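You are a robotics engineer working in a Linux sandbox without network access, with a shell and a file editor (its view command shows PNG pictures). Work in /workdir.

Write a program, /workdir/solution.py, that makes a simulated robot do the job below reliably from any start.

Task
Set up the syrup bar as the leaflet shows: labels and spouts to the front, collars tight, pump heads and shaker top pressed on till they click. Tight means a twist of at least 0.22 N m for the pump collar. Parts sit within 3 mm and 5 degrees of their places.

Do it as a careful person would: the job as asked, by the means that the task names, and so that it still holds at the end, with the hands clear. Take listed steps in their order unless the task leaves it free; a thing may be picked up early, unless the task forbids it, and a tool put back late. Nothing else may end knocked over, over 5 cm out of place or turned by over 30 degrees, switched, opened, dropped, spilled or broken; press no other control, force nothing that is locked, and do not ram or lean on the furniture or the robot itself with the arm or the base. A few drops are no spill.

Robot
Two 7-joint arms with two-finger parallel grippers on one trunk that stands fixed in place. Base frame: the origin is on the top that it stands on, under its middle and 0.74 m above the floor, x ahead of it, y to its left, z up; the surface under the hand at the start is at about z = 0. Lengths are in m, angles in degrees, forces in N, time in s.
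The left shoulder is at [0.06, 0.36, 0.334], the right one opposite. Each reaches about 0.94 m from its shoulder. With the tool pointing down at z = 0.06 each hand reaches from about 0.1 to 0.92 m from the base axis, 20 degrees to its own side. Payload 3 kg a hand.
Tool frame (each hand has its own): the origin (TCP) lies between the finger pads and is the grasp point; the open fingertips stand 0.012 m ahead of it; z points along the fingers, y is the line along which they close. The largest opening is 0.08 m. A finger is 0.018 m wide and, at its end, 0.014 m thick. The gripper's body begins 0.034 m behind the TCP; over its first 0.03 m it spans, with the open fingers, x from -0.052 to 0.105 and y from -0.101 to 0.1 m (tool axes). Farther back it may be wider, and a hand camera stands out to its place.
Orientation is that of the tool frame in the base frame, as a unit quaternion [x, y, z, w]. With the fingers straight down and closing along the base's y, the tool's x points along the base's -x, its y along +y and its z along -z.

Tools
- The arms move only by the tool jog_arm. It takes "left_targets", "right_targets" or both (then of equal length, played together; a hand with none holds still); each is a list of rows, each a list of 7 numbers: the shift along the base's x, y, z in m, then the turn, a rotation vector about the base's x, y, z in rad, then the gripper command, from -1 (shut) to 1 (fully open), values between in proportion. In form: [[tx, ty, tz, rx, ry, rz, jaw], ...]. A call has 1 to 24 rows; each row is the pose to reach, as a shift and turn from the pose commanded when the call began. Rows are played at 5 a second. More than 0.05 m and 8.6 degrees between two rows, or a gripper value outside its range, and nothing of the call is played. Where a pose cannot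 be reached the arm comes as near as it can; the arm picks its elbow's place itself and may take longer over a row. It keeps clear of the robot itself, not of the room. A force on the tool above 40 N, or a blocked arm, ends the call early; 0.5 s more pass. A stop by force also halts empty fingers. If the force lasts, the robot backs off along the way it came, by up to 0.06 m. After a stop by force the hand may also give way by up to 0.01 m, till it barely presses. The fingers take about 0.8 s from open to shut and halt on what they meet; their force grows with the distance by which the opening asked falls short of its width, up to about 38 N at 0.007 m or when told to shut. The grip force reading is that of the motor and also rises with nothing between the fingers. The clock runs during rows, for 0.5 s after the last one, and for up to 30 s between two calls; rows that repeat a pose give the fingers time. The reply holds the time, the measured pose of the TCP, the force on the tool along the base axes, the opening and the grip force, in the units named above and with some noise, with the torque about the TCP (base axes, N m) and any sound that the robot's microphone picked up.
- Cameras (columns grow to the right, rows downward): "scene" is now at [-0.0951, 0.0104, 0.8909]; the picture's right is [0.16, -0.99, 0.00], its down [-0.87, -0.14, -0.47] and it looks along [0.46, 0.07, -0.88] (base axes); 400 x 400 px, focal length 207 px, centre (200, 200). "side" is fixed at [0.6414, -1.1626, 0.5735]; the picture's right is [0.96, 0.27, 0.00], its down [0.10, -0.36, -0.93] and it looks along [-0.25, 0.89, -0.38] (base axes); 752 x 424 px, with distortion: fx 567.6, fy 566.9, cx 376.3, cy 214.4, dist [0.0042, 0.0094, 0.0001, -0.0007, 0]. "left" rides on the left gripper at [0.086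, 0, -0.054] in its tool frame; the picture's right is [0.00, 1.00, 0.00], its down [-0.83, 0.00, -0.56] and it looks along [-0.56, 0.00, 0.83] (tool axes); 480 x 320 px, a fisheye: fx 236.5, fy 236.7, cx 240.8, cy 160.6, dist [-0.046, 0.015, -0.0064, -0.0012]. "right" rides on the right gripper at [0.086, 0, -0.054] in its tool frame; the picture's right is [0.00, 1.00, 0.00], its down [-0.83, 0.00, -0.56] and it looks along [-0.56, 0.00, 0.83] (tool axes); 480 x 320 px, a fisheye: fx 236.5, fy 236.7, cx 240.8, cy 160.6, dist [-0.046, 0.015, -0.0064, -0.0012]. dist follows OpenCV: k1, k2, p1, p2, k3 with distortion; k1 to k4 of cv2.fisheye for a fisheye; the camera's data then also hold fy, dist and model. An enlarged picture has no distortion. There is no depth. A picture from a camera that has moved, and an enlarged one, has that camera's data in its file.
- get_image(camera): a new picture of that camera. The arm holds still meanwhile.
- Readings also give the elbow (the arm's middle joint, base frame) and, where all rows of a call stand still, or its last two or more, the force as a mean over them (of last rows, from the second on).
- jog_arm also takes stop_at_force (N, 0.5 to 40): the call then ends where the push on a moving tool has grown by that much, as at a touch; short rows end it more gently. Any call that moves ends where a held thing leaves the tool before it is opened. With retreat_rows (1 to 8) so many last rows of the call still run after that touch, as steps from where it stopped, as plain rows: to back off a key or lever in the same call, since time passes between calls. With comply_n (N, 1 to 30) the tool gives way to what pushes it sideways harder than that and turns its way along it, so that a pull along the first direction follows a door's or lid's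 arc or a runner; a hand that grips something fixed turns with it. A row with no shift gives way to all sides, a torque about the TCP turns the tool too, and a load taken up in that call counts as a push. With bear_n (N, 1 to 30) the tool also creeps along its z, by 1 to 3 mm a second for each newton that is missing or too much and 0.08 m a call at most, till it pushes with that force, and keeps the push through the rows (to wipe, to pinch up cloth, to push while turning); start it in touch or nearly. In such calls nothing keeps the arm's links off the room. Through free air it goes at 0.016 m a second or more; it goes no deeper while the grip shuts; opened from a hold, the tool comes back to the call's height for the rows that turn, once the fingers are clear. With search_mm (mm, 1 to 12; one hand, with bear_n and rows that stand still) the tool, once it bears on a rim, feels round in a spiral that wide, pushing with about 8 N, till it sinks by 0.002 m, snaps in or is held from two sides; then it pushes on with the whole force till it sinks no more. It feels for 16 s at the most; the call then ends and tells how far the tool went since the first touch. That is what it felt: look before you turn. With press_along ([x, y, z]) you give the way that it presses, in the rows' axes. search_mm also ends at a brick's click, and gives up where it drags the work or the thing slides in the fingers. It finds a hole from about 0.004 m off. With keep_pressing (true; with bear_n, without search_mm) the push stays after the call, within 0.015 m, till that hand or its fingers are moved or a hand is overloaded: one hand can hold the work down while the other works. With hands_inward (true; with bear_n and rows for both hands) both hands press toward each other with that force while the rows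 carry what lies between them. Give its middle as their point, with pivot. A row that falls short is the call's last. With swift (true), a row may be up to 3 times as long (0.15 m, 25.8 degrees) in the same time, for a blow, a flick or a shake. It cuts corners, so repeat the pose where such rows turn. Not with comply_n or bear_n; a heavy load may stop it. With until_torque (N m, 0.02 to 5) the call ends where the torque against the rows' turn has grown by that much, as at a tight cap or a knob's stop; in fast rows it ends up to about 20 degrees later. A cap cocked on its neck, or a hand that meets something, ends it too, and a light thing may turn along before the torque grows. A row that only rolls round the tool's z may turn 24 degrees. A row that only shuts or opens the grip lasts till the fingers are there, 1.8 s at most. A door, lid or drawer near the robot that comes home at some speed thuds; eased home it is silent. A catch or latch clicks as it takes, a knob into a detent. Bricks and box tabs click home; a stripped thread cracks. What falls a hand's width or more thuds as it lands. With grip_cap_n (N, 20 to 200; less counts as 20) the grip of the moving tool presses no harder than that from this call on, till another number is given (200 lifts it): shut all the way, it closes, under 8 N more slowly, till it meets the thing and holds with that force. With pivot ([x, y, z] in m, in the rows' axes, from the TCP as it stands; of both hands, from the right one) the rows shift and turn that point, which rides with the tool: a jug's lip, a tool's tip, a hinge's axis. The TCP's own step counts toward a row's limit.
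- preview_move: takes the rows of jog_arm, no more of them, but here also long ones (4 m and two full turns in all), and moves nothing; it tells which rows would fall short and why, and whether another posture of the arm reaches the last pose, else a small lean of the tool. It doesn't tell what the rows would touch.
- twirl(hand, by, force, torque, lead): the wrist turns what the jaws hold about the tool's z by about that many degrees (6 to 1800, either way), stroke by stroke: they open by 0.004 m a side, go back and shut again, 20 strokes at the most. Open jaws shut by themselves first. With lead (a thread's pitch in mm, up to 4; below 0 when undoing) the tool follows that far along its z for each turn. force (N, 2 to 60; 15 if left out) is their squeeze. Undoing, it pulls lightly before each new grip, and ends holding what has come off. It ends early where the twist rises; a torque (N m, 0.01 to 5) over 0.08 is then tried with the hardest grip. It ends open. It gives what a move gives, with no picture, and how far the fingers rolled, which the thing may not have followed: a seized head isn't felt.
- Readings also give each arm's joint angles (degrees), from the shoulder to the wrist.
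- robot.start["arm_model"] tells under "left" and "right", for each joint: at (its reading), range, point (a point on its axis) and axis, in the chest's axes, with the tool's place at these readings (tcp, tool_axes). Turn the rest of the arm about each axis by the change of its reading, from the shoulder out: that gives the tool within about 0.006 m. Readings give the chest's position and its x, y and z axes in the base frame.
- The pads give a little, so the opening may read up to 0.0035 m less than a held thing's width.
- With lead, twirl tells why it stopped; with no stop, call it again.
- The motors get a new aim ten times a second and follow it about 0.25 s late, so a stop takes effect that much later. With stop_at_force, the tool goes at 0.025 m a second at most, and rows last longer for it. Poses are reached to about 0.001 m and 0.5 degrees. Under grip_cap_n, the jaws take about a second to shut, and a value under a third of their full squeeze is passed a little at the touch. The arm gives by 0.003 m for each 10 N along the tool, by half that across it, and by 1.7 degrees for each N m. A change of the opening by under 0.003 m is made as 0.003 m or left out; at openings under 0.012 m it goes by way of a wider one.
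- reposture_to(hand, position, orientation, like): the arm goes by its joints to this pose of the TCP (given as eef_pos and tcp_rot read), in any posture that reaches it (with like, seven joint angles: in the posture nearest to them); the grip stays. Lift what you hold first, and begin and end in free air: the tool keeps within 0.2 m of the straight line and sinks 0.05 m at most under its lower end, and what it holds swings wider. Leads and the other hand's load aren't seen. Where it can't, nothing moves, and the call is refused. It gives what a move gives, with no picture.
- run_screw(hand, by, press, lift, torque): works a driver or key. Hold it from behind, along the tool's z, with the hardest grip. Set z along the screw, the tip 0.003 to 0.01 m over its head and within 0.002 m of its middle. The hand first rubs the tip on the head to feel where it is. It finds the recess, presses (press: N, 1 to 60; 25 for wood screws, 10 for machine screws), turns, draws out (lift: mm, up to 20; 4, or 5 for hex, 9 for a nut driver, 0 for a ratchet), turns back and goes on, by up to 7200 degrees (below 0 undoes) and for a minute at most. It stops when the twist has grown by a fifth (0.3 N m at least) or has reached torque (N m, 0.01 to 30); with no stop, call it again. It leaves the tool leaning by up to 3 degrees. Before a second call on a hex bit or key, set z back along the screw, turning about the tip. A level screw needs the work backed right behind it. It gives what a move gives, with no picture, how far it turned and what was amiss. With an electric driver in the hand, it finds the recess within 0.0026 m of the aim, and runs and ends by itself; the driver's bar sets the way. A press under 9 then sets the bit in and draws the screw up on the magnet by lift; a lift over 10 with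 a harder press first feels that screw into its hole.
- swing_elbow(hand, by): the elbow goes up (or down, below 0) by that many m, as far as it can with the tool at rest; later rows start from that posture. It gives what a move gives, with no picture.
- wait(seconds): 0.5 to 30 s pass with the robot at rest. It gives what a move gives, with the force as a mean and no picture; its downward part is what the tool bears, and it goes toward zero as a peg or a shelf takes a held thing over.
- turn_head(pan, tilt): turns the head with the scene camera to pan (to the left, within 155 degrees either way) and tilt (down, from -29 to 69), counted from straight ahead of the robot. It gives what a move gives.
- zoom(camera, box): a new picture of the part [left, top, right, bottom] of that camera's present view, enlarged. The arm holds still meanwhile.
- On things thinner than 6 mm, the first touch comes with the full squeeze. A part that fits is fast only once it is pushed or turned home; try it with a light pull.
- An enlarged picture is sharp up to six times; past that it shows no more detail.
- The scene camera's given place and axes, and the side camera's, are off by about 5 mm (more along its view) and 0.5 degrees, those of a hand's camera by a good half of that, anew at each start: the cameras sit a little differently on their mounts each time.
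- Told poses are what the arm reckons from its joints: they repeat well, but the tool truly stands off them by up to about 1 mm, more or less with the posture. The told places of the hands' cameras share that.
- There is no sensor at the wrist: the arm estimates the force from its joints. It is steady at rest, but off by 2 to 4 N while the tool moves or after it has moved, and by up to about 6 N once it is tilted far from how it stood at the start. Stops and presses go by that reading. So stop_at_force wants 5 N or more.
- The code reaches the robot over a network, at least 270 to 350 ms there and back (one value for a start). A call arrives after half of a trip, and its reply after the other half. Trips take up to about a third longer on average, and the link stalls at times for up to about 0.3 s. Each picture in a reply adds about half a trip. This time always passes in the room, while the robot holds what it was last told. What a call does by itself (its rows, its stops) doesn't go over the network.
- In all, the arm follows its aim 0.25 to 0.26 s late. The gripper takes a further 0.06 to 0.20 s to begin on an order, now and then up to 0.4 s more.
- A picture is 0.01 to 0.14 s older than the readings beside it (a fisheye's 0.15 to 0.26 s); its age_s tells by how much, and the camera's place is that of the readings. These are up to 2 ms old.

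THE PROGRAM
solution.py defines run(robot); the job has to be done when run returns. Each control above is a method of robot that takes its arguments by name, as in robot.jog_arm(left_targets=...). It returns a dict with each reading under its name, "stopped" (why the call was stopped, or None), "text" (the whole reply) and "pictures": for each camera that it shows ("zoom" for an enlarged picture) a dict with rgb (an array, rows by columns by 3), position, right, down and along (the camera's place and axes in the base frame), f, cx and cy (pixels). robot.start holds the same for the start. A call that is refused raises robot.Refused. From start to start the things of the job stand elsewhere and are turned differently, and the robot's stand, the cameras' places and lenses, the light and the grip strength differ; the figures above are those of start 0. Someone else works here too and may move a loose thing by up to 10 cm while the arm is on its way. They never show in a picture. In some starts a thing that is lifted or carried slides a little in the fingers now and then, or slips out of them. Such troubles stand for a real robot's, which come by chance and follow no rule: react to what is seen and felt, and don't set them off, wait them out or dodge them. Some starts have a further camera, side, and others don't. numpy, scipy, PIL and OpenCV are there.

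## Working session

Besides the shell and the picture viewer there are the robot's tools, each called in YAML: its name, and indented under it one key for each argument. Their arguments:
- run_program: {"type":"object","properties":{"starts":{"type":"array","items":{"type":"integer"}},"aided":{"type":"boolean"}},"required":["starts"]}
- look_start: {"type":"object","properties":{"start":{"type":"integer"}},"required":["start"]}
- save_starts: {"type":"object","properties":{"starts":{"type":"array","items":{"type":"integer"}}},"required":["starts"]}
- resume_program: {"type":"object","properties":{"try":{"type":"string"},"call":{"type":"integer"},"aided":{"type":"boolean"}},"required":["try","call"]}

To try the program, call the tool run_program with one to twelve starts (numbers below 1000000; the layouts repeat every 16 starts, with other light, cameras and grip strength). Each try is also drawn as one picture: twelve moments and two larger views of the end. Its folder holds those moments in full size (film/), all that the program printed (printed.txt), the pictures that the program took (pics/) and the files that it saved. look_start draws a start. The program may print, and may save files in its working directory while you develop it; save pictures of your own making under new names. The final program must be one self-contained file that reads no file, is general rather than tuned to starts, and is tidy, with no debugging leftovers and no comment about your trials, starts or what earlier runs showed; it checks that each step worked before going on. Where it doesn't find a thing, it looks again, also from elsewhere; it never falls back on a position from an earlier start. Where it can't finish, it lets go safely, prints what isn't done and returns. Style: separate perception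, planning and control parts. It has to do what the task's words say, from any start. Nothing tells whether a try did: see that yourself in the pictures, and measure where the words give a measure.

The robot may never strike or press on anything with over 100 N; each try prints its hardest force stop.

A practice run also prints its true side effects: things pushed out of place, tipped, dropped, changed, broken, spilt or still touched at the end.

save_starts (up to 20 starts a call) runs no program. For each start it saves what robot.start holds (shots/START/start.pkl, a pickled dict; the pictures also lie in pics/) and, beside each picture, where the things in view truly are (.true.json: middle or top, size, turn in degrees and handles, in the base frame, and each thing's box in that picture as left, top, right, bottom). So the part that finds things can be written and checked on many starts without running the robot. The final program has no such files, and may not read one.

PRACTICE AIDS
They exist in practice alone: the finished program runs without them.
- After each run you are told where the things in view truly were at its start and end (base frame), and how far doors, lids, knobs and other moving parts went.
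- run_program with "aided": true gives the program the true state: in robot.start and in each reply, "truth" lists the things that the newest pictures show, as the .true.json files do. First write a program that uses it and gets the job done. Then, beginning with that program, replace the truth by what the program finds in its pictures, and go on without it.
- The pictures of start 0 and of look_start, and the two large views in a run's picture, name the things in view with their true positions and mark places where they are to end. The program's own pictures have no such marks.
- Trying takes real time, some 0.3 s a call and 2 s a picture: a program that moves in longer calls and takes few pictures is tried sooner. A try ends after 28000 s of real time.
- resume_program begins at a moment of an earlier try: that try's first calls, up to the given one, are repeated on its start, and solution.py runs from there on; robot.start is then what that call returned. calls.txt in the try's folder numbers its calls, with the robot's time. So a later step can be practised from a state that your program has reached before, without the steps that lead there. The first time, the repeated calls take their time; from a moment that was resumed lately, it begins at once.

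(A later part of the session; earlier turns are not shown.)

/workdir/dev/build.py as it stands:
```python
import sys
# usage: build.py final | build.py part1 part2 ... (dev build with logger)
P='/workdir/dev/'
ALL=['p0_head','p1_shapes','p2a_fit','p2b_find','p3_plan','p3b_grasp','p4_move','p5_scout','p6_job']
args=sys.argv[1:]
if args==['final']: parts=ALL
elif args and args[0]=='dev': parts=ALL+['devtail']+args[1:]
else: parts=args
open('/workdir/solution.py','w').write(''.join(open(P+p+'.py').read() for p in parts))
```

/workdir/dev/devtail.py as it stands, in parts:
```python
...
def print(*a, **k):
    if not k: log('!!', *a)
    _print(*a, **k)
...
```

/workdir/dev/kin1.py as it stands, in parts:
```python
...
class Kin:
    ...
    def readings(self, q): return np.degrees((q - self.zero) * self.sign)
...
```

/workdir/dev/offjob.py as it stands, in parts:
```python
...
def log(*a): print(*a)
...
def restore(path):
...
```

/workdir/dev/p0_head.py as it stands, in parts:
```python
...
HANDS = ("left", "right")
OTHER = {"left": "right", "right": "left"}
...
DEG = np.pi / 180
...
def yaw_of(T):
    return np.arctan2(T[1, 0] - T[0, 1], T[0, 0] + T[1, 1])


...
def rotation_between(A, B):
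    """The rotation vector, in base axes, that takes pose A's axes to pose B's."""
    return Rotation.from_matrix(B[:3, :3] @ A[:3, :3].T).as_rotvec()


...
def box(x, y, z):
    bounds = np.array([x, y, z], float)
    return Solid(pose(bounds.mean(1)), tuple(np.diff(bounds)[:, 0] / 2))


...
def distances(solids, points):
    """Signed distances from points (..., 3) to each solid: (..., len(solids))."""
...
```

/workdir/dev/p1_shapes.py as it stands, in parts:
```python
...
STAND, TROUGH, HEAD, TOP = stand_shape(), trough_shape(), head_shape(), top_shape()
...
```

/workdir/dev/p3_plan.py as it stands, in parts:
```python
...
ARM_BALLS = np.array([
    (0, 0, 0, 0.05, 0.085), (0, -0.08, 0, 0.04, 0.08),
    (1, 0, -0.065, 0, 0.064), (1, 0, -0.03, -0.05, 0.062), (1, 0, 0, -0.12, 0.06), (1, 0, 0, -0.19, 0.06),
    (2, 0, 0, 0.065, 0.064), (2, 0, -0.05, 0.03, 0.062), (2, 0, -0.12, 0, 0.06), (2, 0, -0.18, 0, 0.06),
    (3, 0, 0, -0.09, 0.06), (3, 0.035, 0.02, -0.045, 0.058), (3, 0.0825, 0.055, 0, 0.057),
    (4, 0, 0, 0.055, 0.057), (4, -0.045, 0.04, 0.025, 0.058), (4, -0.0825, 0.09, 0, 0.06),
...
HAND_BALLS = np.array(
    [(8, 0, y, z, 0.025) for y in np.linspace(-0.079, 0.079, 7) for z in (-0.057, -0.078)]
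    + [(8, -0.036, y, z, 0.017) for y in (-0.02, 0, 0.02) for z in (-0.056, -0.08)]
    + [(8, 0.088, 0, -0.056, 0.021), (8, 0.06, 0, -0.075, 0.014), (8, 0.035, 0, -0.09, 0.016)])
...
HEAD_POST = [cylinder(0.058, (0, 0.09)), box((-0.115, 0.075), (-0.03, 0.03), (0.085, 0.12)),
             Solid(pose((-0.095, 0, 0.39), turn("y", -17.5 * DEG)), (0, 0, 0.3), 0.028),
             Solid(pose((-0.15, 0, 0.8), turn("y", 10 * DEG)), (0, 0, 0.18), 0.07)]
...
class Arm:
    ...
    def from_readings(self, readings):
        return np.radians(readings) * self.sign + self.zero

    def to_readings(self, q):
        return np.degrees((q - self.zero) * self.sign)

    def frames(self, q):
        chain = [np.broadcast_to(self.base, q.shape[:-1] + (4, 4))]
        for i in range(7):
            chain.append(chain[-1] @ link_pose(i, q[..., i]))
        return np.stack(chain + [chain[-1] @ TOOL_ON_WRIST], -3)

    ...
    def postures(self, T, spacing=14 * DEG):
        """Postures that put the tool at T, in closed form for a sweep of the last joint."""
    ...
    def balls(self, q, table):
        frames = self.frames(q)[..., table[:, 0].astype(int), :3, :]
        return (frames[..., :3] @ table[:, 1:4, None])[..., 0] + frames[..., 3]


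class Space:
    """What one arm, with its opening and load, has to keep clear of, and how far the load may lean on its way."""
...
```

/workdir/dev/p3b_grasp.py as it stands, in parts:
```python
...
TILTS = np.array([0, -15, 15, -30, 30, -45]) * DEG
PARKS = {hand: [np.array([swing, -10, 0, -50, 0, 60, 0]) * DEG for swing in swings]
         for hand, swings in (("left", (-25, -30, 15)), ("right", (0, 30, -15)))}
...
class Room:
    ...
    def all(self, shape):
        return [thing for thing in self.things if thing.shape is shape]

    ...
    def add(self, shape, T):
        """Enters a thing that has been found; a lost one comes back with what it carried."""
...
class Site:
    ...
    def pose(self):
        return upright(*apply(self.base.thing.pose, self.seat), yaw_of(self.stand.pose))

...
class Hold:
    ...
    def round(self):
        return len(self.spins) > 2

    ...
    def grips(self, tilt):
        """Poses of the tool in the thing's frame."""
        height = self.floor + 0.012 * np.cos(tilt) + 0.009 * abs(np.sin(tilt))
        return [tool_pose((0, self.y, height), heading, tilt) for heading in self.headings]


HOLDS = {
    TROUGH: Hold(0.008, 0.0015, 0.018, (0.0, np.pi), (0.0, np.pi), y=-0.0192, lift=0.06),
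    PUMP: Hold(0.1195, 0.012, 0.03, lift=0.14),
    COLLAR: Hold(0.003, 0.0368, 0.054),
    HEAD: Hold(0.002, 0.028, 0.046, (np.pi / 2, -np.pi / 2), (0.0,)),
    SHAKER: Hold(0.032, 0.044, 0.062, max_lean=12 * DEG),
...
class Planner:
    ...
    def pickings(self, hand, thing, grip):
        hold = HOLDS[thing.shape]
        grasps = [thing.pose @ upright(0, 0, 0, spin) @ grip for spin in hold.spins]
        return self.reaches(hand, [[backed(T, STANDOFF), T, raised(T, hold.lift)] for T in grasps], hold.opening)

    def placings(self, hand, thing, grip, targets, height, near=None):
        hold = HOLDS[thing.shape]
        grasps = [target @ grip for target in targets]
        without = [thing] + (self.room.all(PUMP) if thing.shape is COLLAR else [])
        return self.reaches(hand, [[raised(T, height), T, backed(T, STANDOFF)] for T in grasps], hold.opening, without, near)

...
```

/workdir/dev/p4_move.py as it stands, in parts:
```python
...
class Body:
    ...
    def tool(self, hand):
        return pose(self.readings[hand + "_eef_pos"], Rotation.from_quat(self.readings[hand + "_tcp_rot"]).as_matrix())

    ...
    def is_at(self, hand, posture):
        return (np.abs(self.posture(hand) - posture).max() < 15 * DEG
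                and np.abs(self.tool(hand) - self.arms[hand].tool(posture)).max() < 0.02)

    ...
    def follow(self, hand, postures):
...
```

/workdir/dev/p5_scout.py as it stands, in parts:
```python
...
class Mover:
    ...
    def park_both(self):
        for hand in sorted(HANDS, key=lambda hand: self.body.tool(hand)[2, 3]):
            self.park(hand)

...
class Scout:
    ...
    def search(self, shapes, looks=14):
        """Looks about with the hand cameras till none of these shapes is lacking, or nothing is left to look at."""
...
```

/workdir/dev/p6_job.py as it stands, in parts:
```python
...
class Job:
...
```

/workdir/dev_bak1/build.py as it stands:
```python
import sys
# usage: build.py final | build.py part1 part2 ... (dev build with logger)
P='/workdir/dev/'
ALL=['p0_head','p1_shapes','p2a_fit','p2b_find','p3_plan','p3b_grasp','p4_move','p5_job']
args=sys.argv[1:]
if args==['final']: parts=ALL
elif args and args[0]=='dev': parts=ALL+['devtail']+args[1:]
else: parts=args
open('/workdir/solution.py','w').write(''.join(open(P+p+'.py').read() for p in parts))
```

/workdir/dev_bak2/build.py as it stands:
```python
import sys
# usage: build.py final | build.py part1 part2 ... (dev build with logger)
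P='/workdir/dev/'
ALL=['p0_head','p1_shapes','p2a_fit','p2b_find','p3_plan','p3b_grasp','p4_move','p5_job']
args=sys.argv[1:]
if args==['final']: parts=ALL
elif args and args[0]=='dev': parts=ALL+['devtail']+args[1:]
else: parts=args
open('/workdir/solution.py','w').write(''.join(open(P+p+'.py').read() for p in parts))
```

```bash
cd /workdir; export OMP_NUM_THREADS=1 OPENBLAS_NUM_THREADS=1; cat > dev/t17.py <<'E'
exec(open('/workdir/dev/offjob.py').read())
import re,glob,json
job=restore('/workdir/runs/020_start4/cp_40.pkl'); arms=job.body.arms
def cats(hand,q,qo):
    sp=Space(arms[hand],[box((5,6),(5,6),(5,6))],arms[OTHER[hand]],qo)
    c=arms[hand].balls(q,sp.table); L=sp.table[:,0]; r=sp.radii
    other=np.vstack([ARM_BALLS,HAND_BALLS]); oc=arms[OTHER[hand]].balls(qo,other)
    out={}
    def best(D,li,lj):
        k=np.unravel_index(D.argmin(),D.shape); return round(D.min()*1000),int(li[k[-2]]),int(lj[k[-1]])
    m=sp.moving
    out['other']=best(np.linalg.norm(c[:,m,None]-oc,axis=-1)-r[m,None]-other[:,4],np.flatnonzero(m),np.arange(len(other)))
    out['post']=best(distances(HEAD_POST,c[:,m])-r[m,None],np.flatnonzero(m),np.arange(4))
    n,f=L<=2,L>=5
    out['self']=best(np.linalg.norm(c[:,f,None]-c[:,None,n],axis=-1)-r[f,None]-r[n],np.flatnonzero(f),np.flatnonzero(n))
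    return out
for run in sorted(sum([glob.glob('/workdir/runs/'+a) for a in sys.argv[1:]],[])):
    Q={}
    for line in open(run+'/log.txt'):
        if 'reposture_to' not in line: continue
        if 'REFUSED' in line:
            m=re.search(r'(left|right) (\[[^]]*\]) (\[[^]]*\])',line); h=m[1]; q=arms[h].from_readings(json.loads(m[3])); ref=True
        else:
            m=re.search(r'reposture_to  ([lr]) .* q (\[[^]]*\])',line); h={'l':'left','r':'right'}[m[1]]; q=arms[h].from_readings(json.loads(m[2])); ref=False
        if len(Q)==2:
            e=cats(h,q[None],Q[OTHER[h]]); w=cats(h,Q[h]+np.linspace(0,1,30)[:,None]*(q-Q[h]),Q[OTHER[h]])
            if ref or min(v[0] for v in e.values())<45: print(run[-11:],line.split()[0],'REF' if ref else 'ok ',h[0],'end',e,'way',w if ref else '')
        if not ref: Q[h]=q
E
python3 dev/t17.py '020_*' '015_*' '018_*'
```

```text
/020_start0 #37 REF l end {'other': (22, 27, 3), 'post': (151, 13, 2), 'self': (214, 16, 9)} way {'other': (22, 27, 3), 'post': (151, 13, 2), 'self': (212, 16, 9)}
/020_start0 #37 REF l end {'other': (22, 27, 3), 'post': (167, 13, 2), 'self': (214, 16, 9)} way {'other': (22, 27, 3), 'post': (167, 13, 2), 'self': (212, 16, 9)}
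/020_start2 #80 REF r end {'other': (216, 39, 26), 'post': (251, 12, 3), 'self': (213, 16, 9)} way {'other': (143, 20, 26), 'post': (196, 20, 1), 'self': (179, 16, 9)}
/020_start2 #80 REF r end {'other': (216, 39, 26), 'post': (251, 12, 3), 'self': (213, 16, 9)} way {'other': (143, 20, 26), 'post': (196, 20, 1), 'self': (179, 16, 9)}
/020_start2 #262 ok  l end {'other': (192, 25, 6), 'post': (31, 46, 1), 'self': (102, 16, 9)} way 
/020_start4 #37 REF l end {'other': (52, 27, 3), 'post': (120, 13, 2), 'self': (213, 16, 9)} way {'other': (52, 27, 3), 'post': (120, 13, 2), 'self': (213, 16, 9)}
/020_start4 #37 REF l end {'other': (52, 27, 3), 'post': (135, 13, 2), 'self': (213, 16, 9)} way {'other': (52, 27, 3), 'post': (135, 13, 2), 'self': (213, 16, 9)}
/020_start4 #275 REF l end {'other': (61, 26, 5), 'post': (163, 13, 2), 'self': (203, 16, 9)} way {'other': (61, 26, 5), 'post': (163, 13, 2), 'self': (203, 16, 9)}
/020_start5 #37 REF l end {'other': (22, 27, 3), 'post': (151, 13, 2), 'self': (214, 16, 9)} way {'other': (22, 27, 3), 'post': (151, 13, 2), 'self': (212, 16, 9)}
/020_start5 #37 REF l end {'other': (21, 27, 3), 'post': (167, 13, 2), 'self': (214, 16, 9)} way {'other': (21, 27, 3), 'post': (167, 13, 2), 'self': (212, 16, 9)}
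```

```bash
cd /workdir; export OMP_NUM_THREADS=1 OPENBLAS_NUM_THREADS=1; cat > dev/t18.py <<'E'
exec(open('/workdir/dev/offjob.py').read())
job=restore('/workdir/runs/020_start2/cp_372.pkl'); P=job.planner; site=job.sites[14]
for t in job.room.things: print(t.shape.name,(t.pose[:3,3]*1000).round(),round(np.degrees(yaw_of(t.pose))),t.placed)
for thing in job.room.all(HEAD):
    if thing.placed: continue
    for hand in HANDS:
        for tilt in TILTS:
            print(thing.pose[:2,3],hand,round(tilt/DEG),[( [round(r.cost,1) for r in P.pickings(hand,thing,g)[:1]],[round(r.cost,1) for r in P.placings(hand,thing,g,site.targets,site.looks[0])[:1]]) for g in HOLDS[HEAD].grips(tilt)])
    break
E
python3 dev/t18.py
```

```text
stand [395. 148.  -0.] -90 False
leaflet [555. 115.   0.] -84 False
rack [ 483. -231.    0.] 80 False
pump [423.  71.  35.] 151 True
pump [420. 148.  35.] 120 True
pump [421. 224.  35.] 120 True
pump [422. 300.  35.] 120 True
cake batter flask [421. 300.  16.] -90 True
raspberry flask [421. 147.  16.] -89 True
mint flask [422.  72.  16.] -90 True
sprinkle shaker [343. 581.   0.] 0 False
drip trough [363. 185.  16.] -90 True
pump collar [421. 299. 138.] 30 True
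pump collar [422.  72. 138.] 60 True
pump collar [421. 223. 138.] 61 True
pump collar [421. 146. 138.] 30 True
pump head [ 369. -177.    0.] -9 False
pump head [422. 300. 180.] -90 True
pump head [217. 410.   0.] 27 False
shaker top [256.  -5.   0.] 30 False
pump head [162. 405.   0.] -179 False
chocolate flask [422. 224.  16.] -90 True
[ 0.369 -0.177] left 0 [([], [np.float64(0.5)]), ([], [np.float64(1.4)])]
[ 0.369 -0.177] left -15 [([], [np.float64(0.1)]), ([], [np.float64(2.1)])]
[ 0.369 -0.177] left 15 [([], [np.float64(1.7)]), ([], [np.float64(1.0)])]
[ 0.369 -0.177] left -30 [([], [np.float64(0.1)]), ([], [np.float64(4.0)])]
[ 0.369 -0.177] left 30 [([], [np.float64(3.9)]), ([], [np.float64(1.1)])]
[ 0.369 -0.177] left -45 [([], [np.float64(0.2)]), ([], [np.float64(3.9)])]
[ 0.369 -0.177] right 0 [([], [np.float64(0.4)]), ([], [np.float64(0.8)])]
[ 0.369 -0.177] right -15 [([], [np.float64(0.4)]), ([], [np.float64(0.7)])]
[ 0.369 -0.177] right 15 [([], [np.float64(0.5)]), ([], [np.float64(0.8)])]
[ 0.369 -0.177] right -30 [([], [np.float64(0.7)]), ([], [np.float64(0.7)])]
[ 0.369 -0.177] right 30 [([], [np.float64(0.7)]), ([], [np.float64(1.2)])]
[ 0.369 -0.177] right -45 [([], []), ([], [np.float64(1.1)])]
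```

```bash
cd /workdir; cat > dev/x1.py <<'E'

def experiment(robot):
    job = Job(robot); b = job.body; job.room.unknown_height = .27; job.room.area[1, 1] = .6
    job.mover.park_both()
    def go(hand, r, n=1):
        out = []
        for i in range(n):
            try: b.follow(hand, [b.arms[hand].from_readings(np.array(r))]); out.append(1); break
            except Refusal: out.append(0)
        log('TRY', hand, r, out); return out[-1]
    A = [57.6, 32.7, 7.0, 84.8, -3.0, 60.9, -27.9]
    go('left', [63.4, 42.2, -0.6, 52.3, 2.5, 80.5, -22.8], 5)
    for B in ([64.6, 45.8, 11.8, 88.8, -11.6, 46.7, -39.0], [72.0, 55.0, 6.0, 52.8, -5.1, 72.5, -43.0], [62.5, 55.2, 27.0, 56.8, -23.0, 72.6, -34.0]):
        for i in range(3):
            go('left', A, 5); ok = go('left', B, 5)
        if not ok:
            T = b.arms['left'].tool(b.arms['left'].from_readings(np.array(B))); a = b.aims['left']
            c = np.r_[T[:3, 3] - a[:3, 3], rotation_between(a, T)]
            log(robot.robot.preview_move(left_targets=[[*(c * k / 10), 1.] for k in range(1, 11)])['text'])
E
python3 dev/build.py dev x1
```

```text
(no output)
```

run_program:
  starts: [4]
  aided: true

```text
start 4: the program ran to its end; ended at 40 s after 60 calls; force stops 0; side effects: none; picture: runs/021_start4/film.png
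truly, at the start (base frame, m): syrup stand middle [0.435, -0.06, 0.022], turned -92.0 degrees; drip trough middle [0.296, -0.017, 0.01], turned -93.0 degrees; cake batter syrup flask middle [0.456, 0.334, 0.068], turned 88.0 degrees; pump middle [0.469, -0.329, 0.084], turned -96.0 degrees; chocolate syrup flask middle [0.494, 0.224, 0.068], turned -153.0 degrees; pump middle [0.463, -0.381, 0.084], turned -96.0 degrees; raspberry syrup flask middle [0.5, 0.438, 0.068], turned -49.0 degrees; pump middle [0.458, -0.433, 0.084], turned -96.0 degrees; mint syrup flask middle [0.343, 0.293, 0.068], turned 107.0 degrees; pump middle [0.453, -0.484, 0.084], turned -96.0 degrees; sprinkle shaker middle [0.327, 0.408, 0.034], turned -61.0 degrees; pump collar middle [0.185, -0.288, 0.009], turned -116.0 degrees; pump head middle [0.351, -0.298, 0.011], turned 111.0 degrees; pump collar middle [0.248, -0.316, 0.009], turned -99.0 degrees; pump head middle [0.355, -0.383, 0.011], turned 33.0 degrees; pump collar middle [0.206, -0.429, 0.009], turned -69.0 degrees
truly, at the end (base frame, m): syrup stand middle [0.435, -0.06, 0.022], turned -92.0 degrees; drip trough middle [0.296, -0.017, 0.01], turned -93.0 degrees; cake batter syrup flask middle [0.456, 0.334, 0.068], turned 88.0 degrees; pump middle [0.469, -0.329, 0.084], turned -96.0 degrees; chocolate syrup flask middle [0.494, 0.224, 0.068], turned -153.0 degrees; pump middle [0.463, -0.381, 0.084], turned -96.0 degrees; raspberry syrup flask middle [0.5, 0.438, 0.068], turned -49.0 degrees; pump middle [0.458, -0.433, 0.084], turned -96.0 degrees; mint syrup flask middle [0.343, 0.293, 0.068], turned 107.0 degrees; pump middle [0.453, -0.484, 0.084], turned -96.0 degrees; sprinkle shaker middle [0.327, 0.408, 0.034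], turned -61.0 degrees; pump collar middle [0.185, -0.288, 0.009], turned -116.0 degrees; pump head middle [0.351, -0.298, 0.011], turned 111.0 degrees; pump collar middle [0.248, -0.316, 0.009], turned -99.0 degrees; pump head middle [0.355, -0.383, 0.011], turned 33.0 degrees; pump collar middle [0.206, -0.429, 0.009], turned -69.0 degrees
```

```bash
cd /workdir; grep -v "^#" runs/021_start4/log.txt | cut -c1-600
```

```text
TRY left [63.4, 42.2, -0.6, 52.3, 2.5, 80.5, -22.8] [1]
TRY left [57.6, 32.7, 7.0, 84.8, -3.0, 60.9, -27.9] [1]
TRY left [64.6, 45.8, 11.8, 88.8, -11.6, 46.7, -39.0] [0, 0, 0, 0, 0]
TRY left [57.6, 32.7, 7.0, 84.8, -3.0, 60.9, -27.9] [1]
TRY left [64.6, 45.8, 11.8, 88.8, -11.6, 46.7, -39.0] [0, 0, 0, 0, 0]
TRY left [57.6, 32.7, 7.0, 84.8, -3.0, 60.9, -27.9] [1]
TRY left [64.6, 45.8, 11.8, 88.8, -11.6, 46.7, -39.0] [0, 0, 0, 0, 0]
every row is in reach
TRY left [57.6, 32.7, 7.0, 84.8, -3.0, 60.9, -27.9] [1]
TRY left [72.0, 55.0, 6.0, 52.8, -5.1, 72.5, -43.0] [0, 0, 0, 0, 0]
TRY left [57.6, 32.7, 7.0, 84.8, -3.0, 60.9, -27.9] [1]
TRY left [72.0, 55.0, 6.0, 52.8, -5.1, 72.5, -43.0] [0, 0, 0, 0, 0]
TRY left [57.6, 32.7, 7.0, 84.8, -3.0, 60.9, -27.9] [1]
TRY left [72.0, 55.0, 6.0, 52.8, -5.1, 72.5, -43.0] [0, 0, 0, 0, 0]
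every row is in reach
TRY left [57.6, 32.7, 7.0, 84.8, -3.0, 60.9, -27.9] [1]
TRY left [62.5, 55.2, 27.0, 56.8, -23.0, 72.6, -34.0] [0, 0, 0, 0, 0]
TRY left [57.6, 32.7, 7.0, 84.8, -3.0, 60.9, -27.9] [1]
TRY left [62.5, 55.2, 27.0, 56.8, -23.0, 72.6, -34.0] [0, 0, 0, 0, 0]
TRY left [57.6, 32.7, 7.0, 84.8, -3.0, 60.9, -27.9] [1]
TRY left [62.5, 55.2, 27.0, 56.8, -23.0, 72.6, -34.0] [0, 0, 0, 0, 0]
left hand would fall short: row 10 (row 10: the arm would meet the other arm; short by 0.01 m and 1.0 degrees; no clear posture reaches the last pose from here; it does with the tool turned by [-13.0, 7.0, 0.0] degrees about the base axes)
REAL 12 cpu 1
```

```bash
cd /workdir; cat > dev/x1.py <<'E'

def experiment(robot):
    job = Job(robot); b = job.body; job.room.unknown_height = .27; job.room.area[1, 1] = .6
    job.mover.park_both(); arm = b.arms['left']
    def go(hand, q):
        try: b.follow(hand, [q]); return 1
        except Refusal: return 0
    A = arm.from_readings(np.array([57.6, 32.7, 7.0, 84.8, -3.0, 60.9, -27.9]))
    go('left', arm.from_readings(np.array([63.4, 42.2, -0.6, 52.3, 2.5, 80.5, -22.8])))
    for park in (PARKS['right'][0], np.radians([-60, -10, 0, -50, 0, 60, 0]), np.radians([-60, 25, 0, -50, 0, 60, 0])):
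        go('left', A); log('PARK', np.degrees(park), go('right', park))
        for B in ([64.6, 45.8, 11.8, 88.8, -11.6, 46.7, -39.0], [72.0, 55.0, 6.0, 52.8, -5.1, 72.5, -43.0]):
            B = arm.from_readings(np.array(B)); Q = arm.postures(arm.tool(B), 7 * DEG); Q = Q[np.abs(Q - B).max(1) < 32 * DEG]
            out = []
            for q in Q:
                if not b.is_at('left', A): go('left', A)
                ok = go('left', q); out.append((int(arm.to_readings(q)[2]), ok and int(b.readings['left_joint angles'][2]) or None))
            log('SWEEP', out)
            out = []
            for t in (.3, .5, .6, .7, .8, .9, 1):
                go('left', A); out.append(go('left', A + t * (B - A)))
            log('PART', out)
E
python3 dev/build.py dev x1
```

```text
(no output)
```

run_program:
  starts: [4]
  aided: true

```text
start 4: the program ran to its end; ended at 190 s after 197 calls; force stops 0; side effects: none; picture: runs/022_start4/film.png
truly, at the start (base frame, m): syrup stand middle [0.435, -0.06, 0.022], turned -92.0 degrees; drip trough middle [0.296, -0.017, 0.01], turned -93.0 degrees; cake batter syrup flask middle [0.456, 0.334, 0.068], turned 88.0 degrees; pump middle [0.469, -0.329, 0.084], turned -96.0 degrees; chocolate syrup flask middle [0.494, 0.224, 0.068], turned -153.0 degrees; pump middle [0.463, -0.381, 0.084], turned -96.0 degrees; raspberry syrup flask middle [0.5, 0.438, 0.068], turned -49.0 degrees; pump middle [0.458, -0.433, 0.084], turned -96.0 degrees; mint syrup flask middle [0.343, 0.293, 0.068], turned 107.0 degrees; pump middle [0.453, -0.484, 0.084], turned -96.0 degrees; sprinkle shaker middle [0.327, 0.408, 0.034], turned -61.0 degrees; pump collar middle [0.185, -0.288, 0.009], turned -116.0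 degrees; pump head middle [0.351, -0.298, 0.011], turned 111.0 degrees; pump collar middle [0.248, -0.316, 0.009], turned -99.0 degrees; pump head middle [0.355, -0.383, 0.011], turned 33.0 degrees; pump collar middle [0.206, -0.429, 0.009], turned -69.0 degrees
truly, at the end (base frame, m): syrup stand middle [0.435, -0.06, 0.022], turned -92.0 degrees; drip trough middle [0.296, -0.017, 0.01], turned -93.0 degrees; cake batter syrup flask middle [0.456, 0.334, 0.068], turned 88.0 degrees; pump middle [0.469, -0.329, 0.084], turned -96.0 degrees; chocolate syrup flask middle [0.494, 0.224, 0.068], turned -153.0 degrees; pump middle [0.463, -0.381, 0.084], turned -96.0 degrees; raspberry syrup flask middle [0.5, 0.438, 0.068], turned -49.0 degrees; pump middle [0.458, -0.433, 0.084], turned -96.0 degrees; mint syrup flask middle [0.343, 0.293, 0.068], turned 107.0 degrees; pump middle [0.453, -0.484, 0.084], turned -96.0 degrees; sprinkle shaker middle [0.327, 0.408, 0.034], turned -61.0 degrees; pump collar middle [0.185, -0.288, 0.009], turned -116.0 degrees; pump head middle [0.351, -0.298, 0.011], turned 111.0 degrees; pump collar middle [0.248, -0.316, 0.009], turned -99.0 degrees; pump head middle [0.355, -0.383, 0.011], turned 33.0 degrees; pump collar middle [0.206, -0.429, 0.009], turned -69.0 degrees
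```

```bash
cd /workdir; grep -v "^#" runs/022_start4/log.txt | cut -c1-600
```

```text
PARK [  0. -10.   0. -50.   0.  60.   0.] 1
SWEEP [(42, 43), (38, 38), (34, 33), (30, 30), (26, 26), (22, 23), (19, 19), (15, 15), (11, None), (8, None), (2, None), (0, None), (-4, None), (-8, None), (-13, None), (-17, None)]
PART [1, 1, 1, 1, 1, 1, 0]
SWEEP [(36, 37), (32, 31), (29, 29), (22, 21), (19, 18), (15, None), (9, None), (6, None), (0, None), (-3, None), (-10, None), (-13, None), (-19, None), (-23, None)]
PART [1, 1, 1, 1, 1, 1, 0]
PARK [-60. -10.   0. -50.   0.  60.   0.] 1
SWEEP [(42, None), (38, None), (34, None), (30, None), (26, None), (22, None), (19, None), (15, None), (11, None), (8, None), (2, None), (0, None), (-4, None), (-8, None), (-13, None), (-17, None)]
PART [1, 0, 0, 0, 0, 0, 0]
SWEEP [(36, None), (32, None), (29, None), (22, None), (19, None), (15, None), (9, None), (6, None), (0, None), (-3, None), (-10, None), (-13, None), (-19, None), (-23, None)]
PART [1, 1, 0, 0, 0, 0, 0]
PARK [-60.  25.   0. -50.   0.  60.   0.] 1
SWEEP [(42, 43), (38, None), (34, None), (30, None), (26, None), (22, None), (19, None), (15, None), (11, None), (8, None), (2, None), (0, None), (-4, None), (-8, None), (-13, None), (-17, None)]
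PART [1, 0, 0, 0, 0, 0, 0]
SWEEP [(36, None), (32, None), (29, None), (22, None), (19, None), (15, None), (9, None), (6, None), (0, None), (-3, None), (-10, None), (-13, None), (-19, None), (-23, None)]
PART [1, 1, 0, 0, 0, 0, 0]
REAL 54 cpu 1
```

```bash
cd /workdir; export OMP_NUM_THREADS=1 OPENBLAS_NUM_THREADS=1; cat > dev/t19.py <<'E'
src=open('/workdir/dev/t17.py').read(); exec(src[:src.index('for run in')])
rows=[]
for run in sorted(sum([glob.glob('/workdir/runs/'+a) for a in sys.argv[1:]],[])):
    Q={}
    for line in open(run+'/log.txt'):
        if 'reposture_to' not in line: continue
        if 'REFUSED' in line:
            m=re.search(r'(left|right) (\[[^]]*\]) (\[[^]]*\])',line); h=m[1]; q=arms[h].from_readings(json.loads(m[3])); ref=True
        else:
            m=re.search(r'reposture_to  ([lr]) .* q (\[[^]]*\])',line); h={'l':'left','r':'right'}[m[1]]; q=arms[h].from_readings(json.loads(m[2])); ref=False
        if len(Q)==2:
            tab=np.vstack([ARM_BALLS,HAND_BALLS]); c=arms[h].balls(q,tab); oc=arms[OTHER[h]].balls(Q[OTHER[h]],tab)
            D=np.linalg.norm(c[:,None]-oc,axis=-1)-tab[:,4,None]-tab[:,4]; L=tab[:,0]
            per=[D[L==l].min() for l in (4,5,6,7,8)]
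            if min(per)<.12: rows.append((ref,round(np.degrees(Q[OTHER[h]][0])),np.round(np.array(per)*1000).astype(int).tolist(),np.unravel_index(D.argmin(),D.shape)[1].item(),run[-11:]))
        if not ref: Q[h]=q
seen=set()
for r in sorted(rows,key=lambda r:(r[1]//30,min(r[2]))):
    k=(r[0],r[1]//30,tuple(np.array(r[2])//7))
    if k not in seen: seen.add(k); print('REF' if r[0] else 'ok ',*r[1:])
E
python3 dev/t19.py '022_*' '020_*' '015_*' '018_*'
```

```text
REF -60 [231, 107, 43, 49, 8] 6 /022_start4
REF -60 [230, 107, 43, 50, 8] 6 /022_start4
REF -60 [228, 105, 41, 49, 8] 6 /022_start4
REF -60 [224, 102, 38, 50, 8] 6 /022_start4
REF -60 [220, 101, 37, 50, 8] 6 /022_start4
REF -60 [215, 99, 35, 49, 8] 6 /022_start4
REF -60 [202, 95, 32, 50, 8] 6 /022_start4
REF -60 [194, 91, 28, 49, 8] 6 /022_start4
REF -60 [190, 90, 28, 50, 8] 6 /022_start4
REF -60 [183, 87, 25, 50, 8] 6 /022_start4
REF -60 [179, 86, 24, 50, 8] 6 /022_start4
REF -60 [172, 82, 21, 50, 8] 6 /022_start4
REF -60 [169, 81, 20, 50, 8] 6 /022_start4
REF -60 [207, 97, 34, 50, 9] 6 /022_start4
REF -58 [215, 98, 34, 52, 10] 6 /022_start4
REF -58 [212, 95, 32, 51, 10] 6 /022_start4
REF -58 [200, 88, 26, 51, 10] 6 /022_start4
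REF -58 [192, 83, 22, 51, 10] 6 /022_start4
REF -60 [210, 109, 46, 59, 15] 6 /022_start4
REF -58 [224, 110, 46, 60, 16] 6 /022_start4
REF -60 [274, 119, 19, 62, 60] 6 /022_start4
REF -60 [268, 117, 19, 62, 60] 6 /022_start4
REF -60 [262, 116, 19, 63, 60] 6 /022_start4
REF -60 [252, 113, 19, 62, 61] 6 /022_start4
REF -60 [246, 111, 19, 62, 60] 6 /022_start4
REF -60 [237, 107, 19, 63, 61] 6 /022_start4
REF -60 [224, 103, 19, 62, 61] 6 /022_start4
REF -60 [213, 100, 19, 63, 61] 6 /022_start4
ok  -58 [274, 118, 19, 63, 60] 6 /022_start4
REF -60 [257, 114, 20, 63, 61] 6 /022_start4
REF -60 [242, 110, 20, 64, 62] 6 /022_start4
REF -60 [207, 99, 20, 63, 61] 6 /022_start4
REF -60 [201, 97, 20, 63, 61] 6 /022_start4
REF -60 [195, 95, 20, 63, 61] 6 /022_start4
REF -60 [186, 90, 20, 62, 60] 6 /022_start4
REF -60 [181, 88, 20, 63, 61] 6 /022_start4
REF -58 [267, 117, 20, 63, 60] 6 /022_start4
REF -58 [251, 113, 20, 63, 61] 6 /022_start4
REF -58 [245, 111, 20, 63, 60] 6 /022_start4
REF -58 [227, 103, 20, 63, 61] 6 /022_start4
REF -58 [221, 100, 20, 63, 61] 6 /022_start4
REF -58 [241, 110, 21, 64, 62] 6 /022_start4
REF -58 [217, 99, 21, 64, 61] 6 /022_start4
REF -58 [213, 97, 21, 64, 61] 6 /022_start4
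REF -58 [209, 94, 21, 64, 61] 6 /022_start4
REF -58 [204, 90, 21, 63, 61] 6 /022_start4
REF -58 [200, 88, 21, 64, 61] 6 /022_start4
REF -60 [219, 125, 62, 70, 22] 6 /022_start4
REF -58 [237, 126, 62, 71, 23] 6 /022_start4
REF -60 [227, 139, 76, 80, 30] 6 /022_start4
REF -58 [249, 140, 76, 82, 31] 6 /022_start4
REF -60 [237, 115, 34, 65, 57] 6 /022_start4
REF -58 [242, 115, 35, 66, 57] 6 /022_start4
REF -60 [237, 155, 91, 92, 40] 6 /022_start4
REF -58 [262, 155, 91, 93, 41] 6 /022_start4
REF -60 [243, 126, 50, 70, 55] 6 /022_start4
ok  -60 [252, 170, 106, 103, 50] 6 /022_start4
ok  -58 [278, 170, 106, 103, 50] 6 /022_start4
REF -58 [253, 126, 51, 71, 55] 6 /022_start4
REF -60 [249, 137, 63, 76, 55] 6 /022_start4
REF -58 [263, 137, 63, 77, 55] 6 /022_start4
ok  -31 [308, 105, 85, 66, 57] 2 /015_start0
REF -60 [256, 150, 77, 85, 58] 6 /022_start4
REF -58 [274, 150, 77, 86, 59] 6 /022_start4
REF -60 [263, 164, 92, 95, 64] 6 /022_start4
REF -58 [286, 164, 93, 96, 64] 6 /022_start4
ok  -31 [323, 128, 78, 67, 66] 2 /015_start0
ok  -60 [270, 199, 134, 127, 71] 6 /022_start4
ok  -58 [304, 199, 135, 128, 71] 6 /022_start4
ok  -60 [279, 193, 124, 119, 80] 6 /022_start4
ok  -58 [310, 194, 126, 121, 81] 6 /022_start4
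ok  -60 [303, 239, 175, 162, 104] 6 /022_start4
ok  -58 [345, 240, 176, 162, 104] 6 /022_start4
ok  -60 [304, 241, 176, 163, 105] 6 /022_start4
ok  -58 [345, 240, 176, 163, 105] 6 /022_start4
REF -2 [226, 135, 68, 64, 21] 3 /020_start5
REF -2 [219, 130, 63, 64, 22] 3 /020_start0
ok  -2 [334, 214, 106, 97, 46] 6 /015_start0
REF -6 [200, 139, 76, 98, 52] 3 /020_start4
REF -6 [209, 144, 80, 97, 52] 3 /020_start4
ok  -21 [266, 77, 102, 116, 64] 0 /018_start0
ok  -22 [289, 104, 91, 100, 69] 3 /020_start2
ok  -2 [273, 180, 71, 101, 93] 6 /015_start0
ok  -2 [280, 178, 74, 89, 76] 6 /015_start0
ok  -22 [279, 103, 99, 120, 113] 2 /020_start2
ok  -20 [305, 110, 144, 194, 177] 13 /020_start2
ok  -24 [283, 116, 177, 173, 171] 2 /020_start4
ok  3 [225, 161, 91, 87, 47] 3 /022_start4
ok  3 [214, 156, 87, 87, 47] 3 /022_start4
REF 3 [213, 154, 85, 87, 47] 3 /022_start4
REF 3 [197, 143, 77, 87, 47] 3 /022_start4
REF 3 [193, 140, 76, 87, 47] 3 /022_start4
ok  3 [231, 165, 95, 88, 48] 3 /022_start4
ok  3 [218, 157, 88, 87, 48] 3 /022_start4
REF 3 [207, 151, 83, 88, 48] 3 /022_start4
REF 3 [186, 134, 74, 88, 48] 3 /022_start4
REF 3 [182, 130, 72, 88, 48] 3 /022_start4
REF 3 [175, 123, 69, 88, 48] 3 /022_start4
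REF 3 [171, 119, 68, 88, 48] 3 /022_start4
REF 3 [180, 123, 56, 86, 61] 6 /022_start4
REF 3 [186, 127, 59, 86, 61] 6 /022_start4
ok  3 [271, 164, 80, 85, 60] 5 /022_start4
ok  3 [244, 155, 79, 85, 60] 5 /022_start4
ok  3 [238, 152, 80, 85, 60] 5 /022_start4
ok  3 [232, 150, 79, 85, 60] 5 /022_start4
ok  3 [210, 162, 95, 102, 60] 3 /022_start4
REF 0 [224, 144, 76, 86, 61] 5 /020_start4
ok  0 [237, 149, 76, 86, 61] 5 /020_start4
ok  3 [279, 166, 79, 85, 61] 5 /022_start4
ok  3 [263, 161, 79, 85, 61] 5 /022_start4
ok  3 [257, 160, 81, 86, 61] 5 /022_start4
ok  3 [251, 158, 80, 86, 61] 5 /022_start4
REF 3 [226, 148, 80, 86, 61] 5 /022_start4
REF 3 [220, 145, 76, 86, 61] 5 /022_start4
REF 3 [211, 141, 72, 86, 61] 5 /022_start4
REF 3 [206, 138, 70, 87, 61] 5 /022_start4
REF 3 [194, 133, 64, 87, 61] 5 /022_start4
REF 3 [200, 136, 67, 87, 62] 5 /022_start4
ok  3 [236, 158, 89, 102, 71] 5 /022_start4
ok  3 [215, 176, 109, 118, 74] 3 /022_start4
ok  1 [249, 180, 102, 125, 77] 0 /020_start2
ok  3 [239, 168, 99, 118, 81] 4 /022_start4
ok  1 [304, 192, 83, 92, 83] 6 /020_start2
ok  1 [286, 196, 84, 116, 114] 6 /020_start2
ok  3 [222, 192, 126, 136, 89] 3 /022_start4
ok  3 [240, 179, 109, 132, 91] 4 /022_start4
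ok  1 [317, 235, 139, 132, 98] 6 /020_start2
ok  3 [229, 199, 140, 151, 101] 3 /022_start4
ok  3 [244, 192, 123, 142, 103] 4 /022_start4
ok  3 [234, 204, 152, 166, 111] 6 /022_start4
ok  3 [250, 206, 136, 152, 114] 4 /022_start4
```

```bash
cd /workdir; export OMP_NUM_THREADS=1 OPENBLAS_NUM_THREADS=1; cat > dev/t20.py <<'E'
src=open('/workdir/dev/t17.py').read(); exec(src[:src.index('for run in')])
rows=[]
for run in sorted(sum([glob.glob('/workdir/runs/'+a) for a in sys.argv[1:]],[])):
    Q={}
    for line in open(run+'/log.txt'):
        if 'reposture_to' not in line: continue
        if 'REFUSED' in line:
            m=re.search(r'(left|right) (\[[^]]*\]) (\[[^]]*\])',line); h=m[1]; q=arms[h].from_readings(json.loads(m[3])); ref=True
        else:
            m=re.search(r'reposture_to  ([lr]) .* q (\[[^]]*\])',line); h={'l':'left','r':'right'}[m[1]]; q=arms[h].from_readings(json.loads(m[2])); ref=False
        if len(Q)==2 and not (ref and 'start2' in run): rows.append((ref,h,Q[h],q,Q[OTHER[h]],run[-11:]+line.split()[0]))
        if not ref: Q[h]=q
pickle.dump(rows,open('/workdir/v/rep.pkl','wb'))
y=np.array([r[0] for r in rows]); print(len(y),y.sum())
tab=np.vstack([ARM_BALLS,HAND_BALLS])
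C=np.array([arms[r[1]].balls(r[3],tab) for r in rows]); O=np.array([arms[OTHER[r[1]]].balls(r[4],tab) for r in rows])
D=np.linalg.norm(C[:,:,None]-O[:,None],axis=-1)
res=[]
for i in range(8,len(tab)):
    for j in range(len(tab)):
        d=D[:,i,j]; ok=np.sort(d[~y]); res.append(((d[y]<ok[1]).sum(),i,j,ok[:3].round(3)))
for r in sorted(res,key=lambda r:-r[0])[:12]: print(r,tab[r[1]],tab[r[2]])
def skel(h,q):
    F=arms[h].frames(q)[:,:3,3]; P=[F[0],F[1],F[4],F[5],F[7],F[8]]
    return np.array([np.linspace(a,b,25) for a,b in zip(P,P[1:])])
S=np.array([np.linalg.norm(skel(r[1],r[3])[:,None,:,None]-skel(OTHER[r[1]],r[4])[None,:,None],axis=-1).min((2,3)) for r in rows])
for i in range(5):
    for j in range(5):
        d=S[:,i,j]; ok=np.sort(d[~y]); n=(d[y]<ok[1]).sum()
        if n>20: print(i,j,n,ok[:6].round(3),np.sort(d[y])[-5:].round(3))
E
python3 dev/t20.py '022_*' '020_*' '015_*' '018_*' '021_*'
```

```text
446 152
(np.int64(144), 19, 6, array([0.275, 0.288, 0.289])) [ 5.     0.     0.085 -0.07   0.042] [2.    0.    0.    0.065 0.064]
(np.int64(137), 18, 6, array([0.29 , 0.293, 0.294])) [ 5.    0.    0.07 -0.13  0.04] [2.    0.    0.    0.065 0.064]
(np.int64(126), 21, 6, array([0.182, 0.202, 0.202])) [ 6.     0.     0.    -0.005  0.056] [2.    0.    0.    0.065 0.064]
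(np.int64(109), 17, 4, array([0.383, 0.383, 0.385])) [ 5.     0.     0.03  -0.18   0.055] [ 1.    0.    0.   -0.12  0.06]
(np.int64(106), 17, 6, array([0.279, 0.283, 0.283])) [ 5.     0.     0.03  -0.18   0.055] [2.    0.    0.    0.065 0.064]
(np.int64(105), 20, 6, array([0.238, 0.261, 0.269])) [5.    0.    0.075 0.    0.056] [2.    0.    0.    0.065 0.064]
(np.int64(98), 18, 7, array([0.296, 0.299, 0.301])) [ 5.    0.    0.07 -0.13  0.04] [ 2.     0.    -0.05   0.03   0.062]
(np.int64(97), 19, 7, array([0.277, 0.289, 0.291])) [ 5.     0.     0.085 -0.07   0.042] [ 2.     0.    -0.05   0.03   0.062]
(np.int64(96), 23, 7, array([0.189, 0.222, 0.222])) [ 6.     0.088 -0.015  0.     0.05 ] [ 2.     0.    -0.05   0.03   0.062]
(np.int64(92), 16, 5, array([0.451, 0.453, 0.453])) [ 5.    0.    0.   -0.23  0.06] [ 1.    0.    0.   -0.19  0.06]
(np.int64(91), 16, 1, array([0.557, 0.559, 0.561])) [ 5.    0.    0.   -0.23  0.06] [ 0.   -0.08  0.    0.04  0.08]
(np.int64(89), 17, 7, array([0.288, 0.29 , 0.292])) [ 5.     0.     0.03  -0.18   0.055] [ 2.     0.    -0.05   0.03   0.062]
2 0 83 [0.207 0.209 0.212 0.214 0.216 0.218] [0.262 0.265 0.265 0.275 0.275]
2 1 65 [0.186 0.187 0.191 0.193 0.194 0.194] [0.25  0.262 0.262 0.273 0.274]
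2 2 57 [0.295 0.299 0.299 0.3   0.302 0.303] [0.435 0.436 0.437 0.437 0.439]
3 0 31 [0.193 0.193 0.193 0.193 0.193 0.193] [0.252 0.264 0.264 0.267 0.267]
3 1 70 [0.185 0.186 0.188 0.19  0.191 0.194] [0.243 0.245 0.25  0.255 0.264]
4 1 41 [0.197 0.197 0.197 0.197 0.197 0.198] [0.243 0.251 0.253 0.255 0.265]
```

```bash
cd /workdir; export OMP_NUM_THREADS=1 OPENBLAS_NUM_THREADS=1; cat >> dev/t20.py <<'E'
print('---')
for j in range(0,16): print(j,np.sort(D[~y][:,19,j])[:5].round(3))
for r,d in zip(rows,D):
    if r[0] and d[19,6]>=.288: print(r[5],d[19,6].round(3),d[21,6].round(3))
E
python3 dev/t20.py '022_*' '020_*' '015_*' '018_*' '021_*' '014_*' '013_*' 2>&1 | sed -n '/---/,$p;/Error/p'
```

```text
---
0 [0.397 0.415 0.428 0.43  0.432]
1 [0.428 0.453 0.458 0.485 0.488]
2 [0.217 0.218 0.244 0.249 0.251]
3 [0.249 0.255 0.284 0.285 0.286]
4 [0.296 0.313 0.325 0.332 0.336]
5 [0.333 0.358 0.367 0.368 0.374]
6 [0.275 0.276 0.288 0.289 0.289]
7 [0.245 0.261 0.277 0.277 0.289]
8 [0.233 0.237 0.268 0.269 0.27 ]
9 [0.245 0.252 0.278 0.286 0.287]
10 [0.261 0.275 0.292 0.307 0.308]
11 [0.265 0.286 0.294 0.312 0.316]
12 [0.284 0.309 0.311 0.323 0.325]
13 [0.244 0.246 0.267 0.276 0.288]
14 [0.282 0.3   0.321 0.334 0.334]
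15 [0.318 0.355 0.366 0.374 0.377]
/022_start4#63 0.316 0.216
/022_start4#64 0.302 0.202
/022_start4#65 0.288 0.19
/022_start4#73 0.301 0.211
/022_start4#84 0.316 0.216
/022_start4#85 0.302 0.202
/022_start4#86 0.288 0.19
/022_start4#94 0.301 0.211
```

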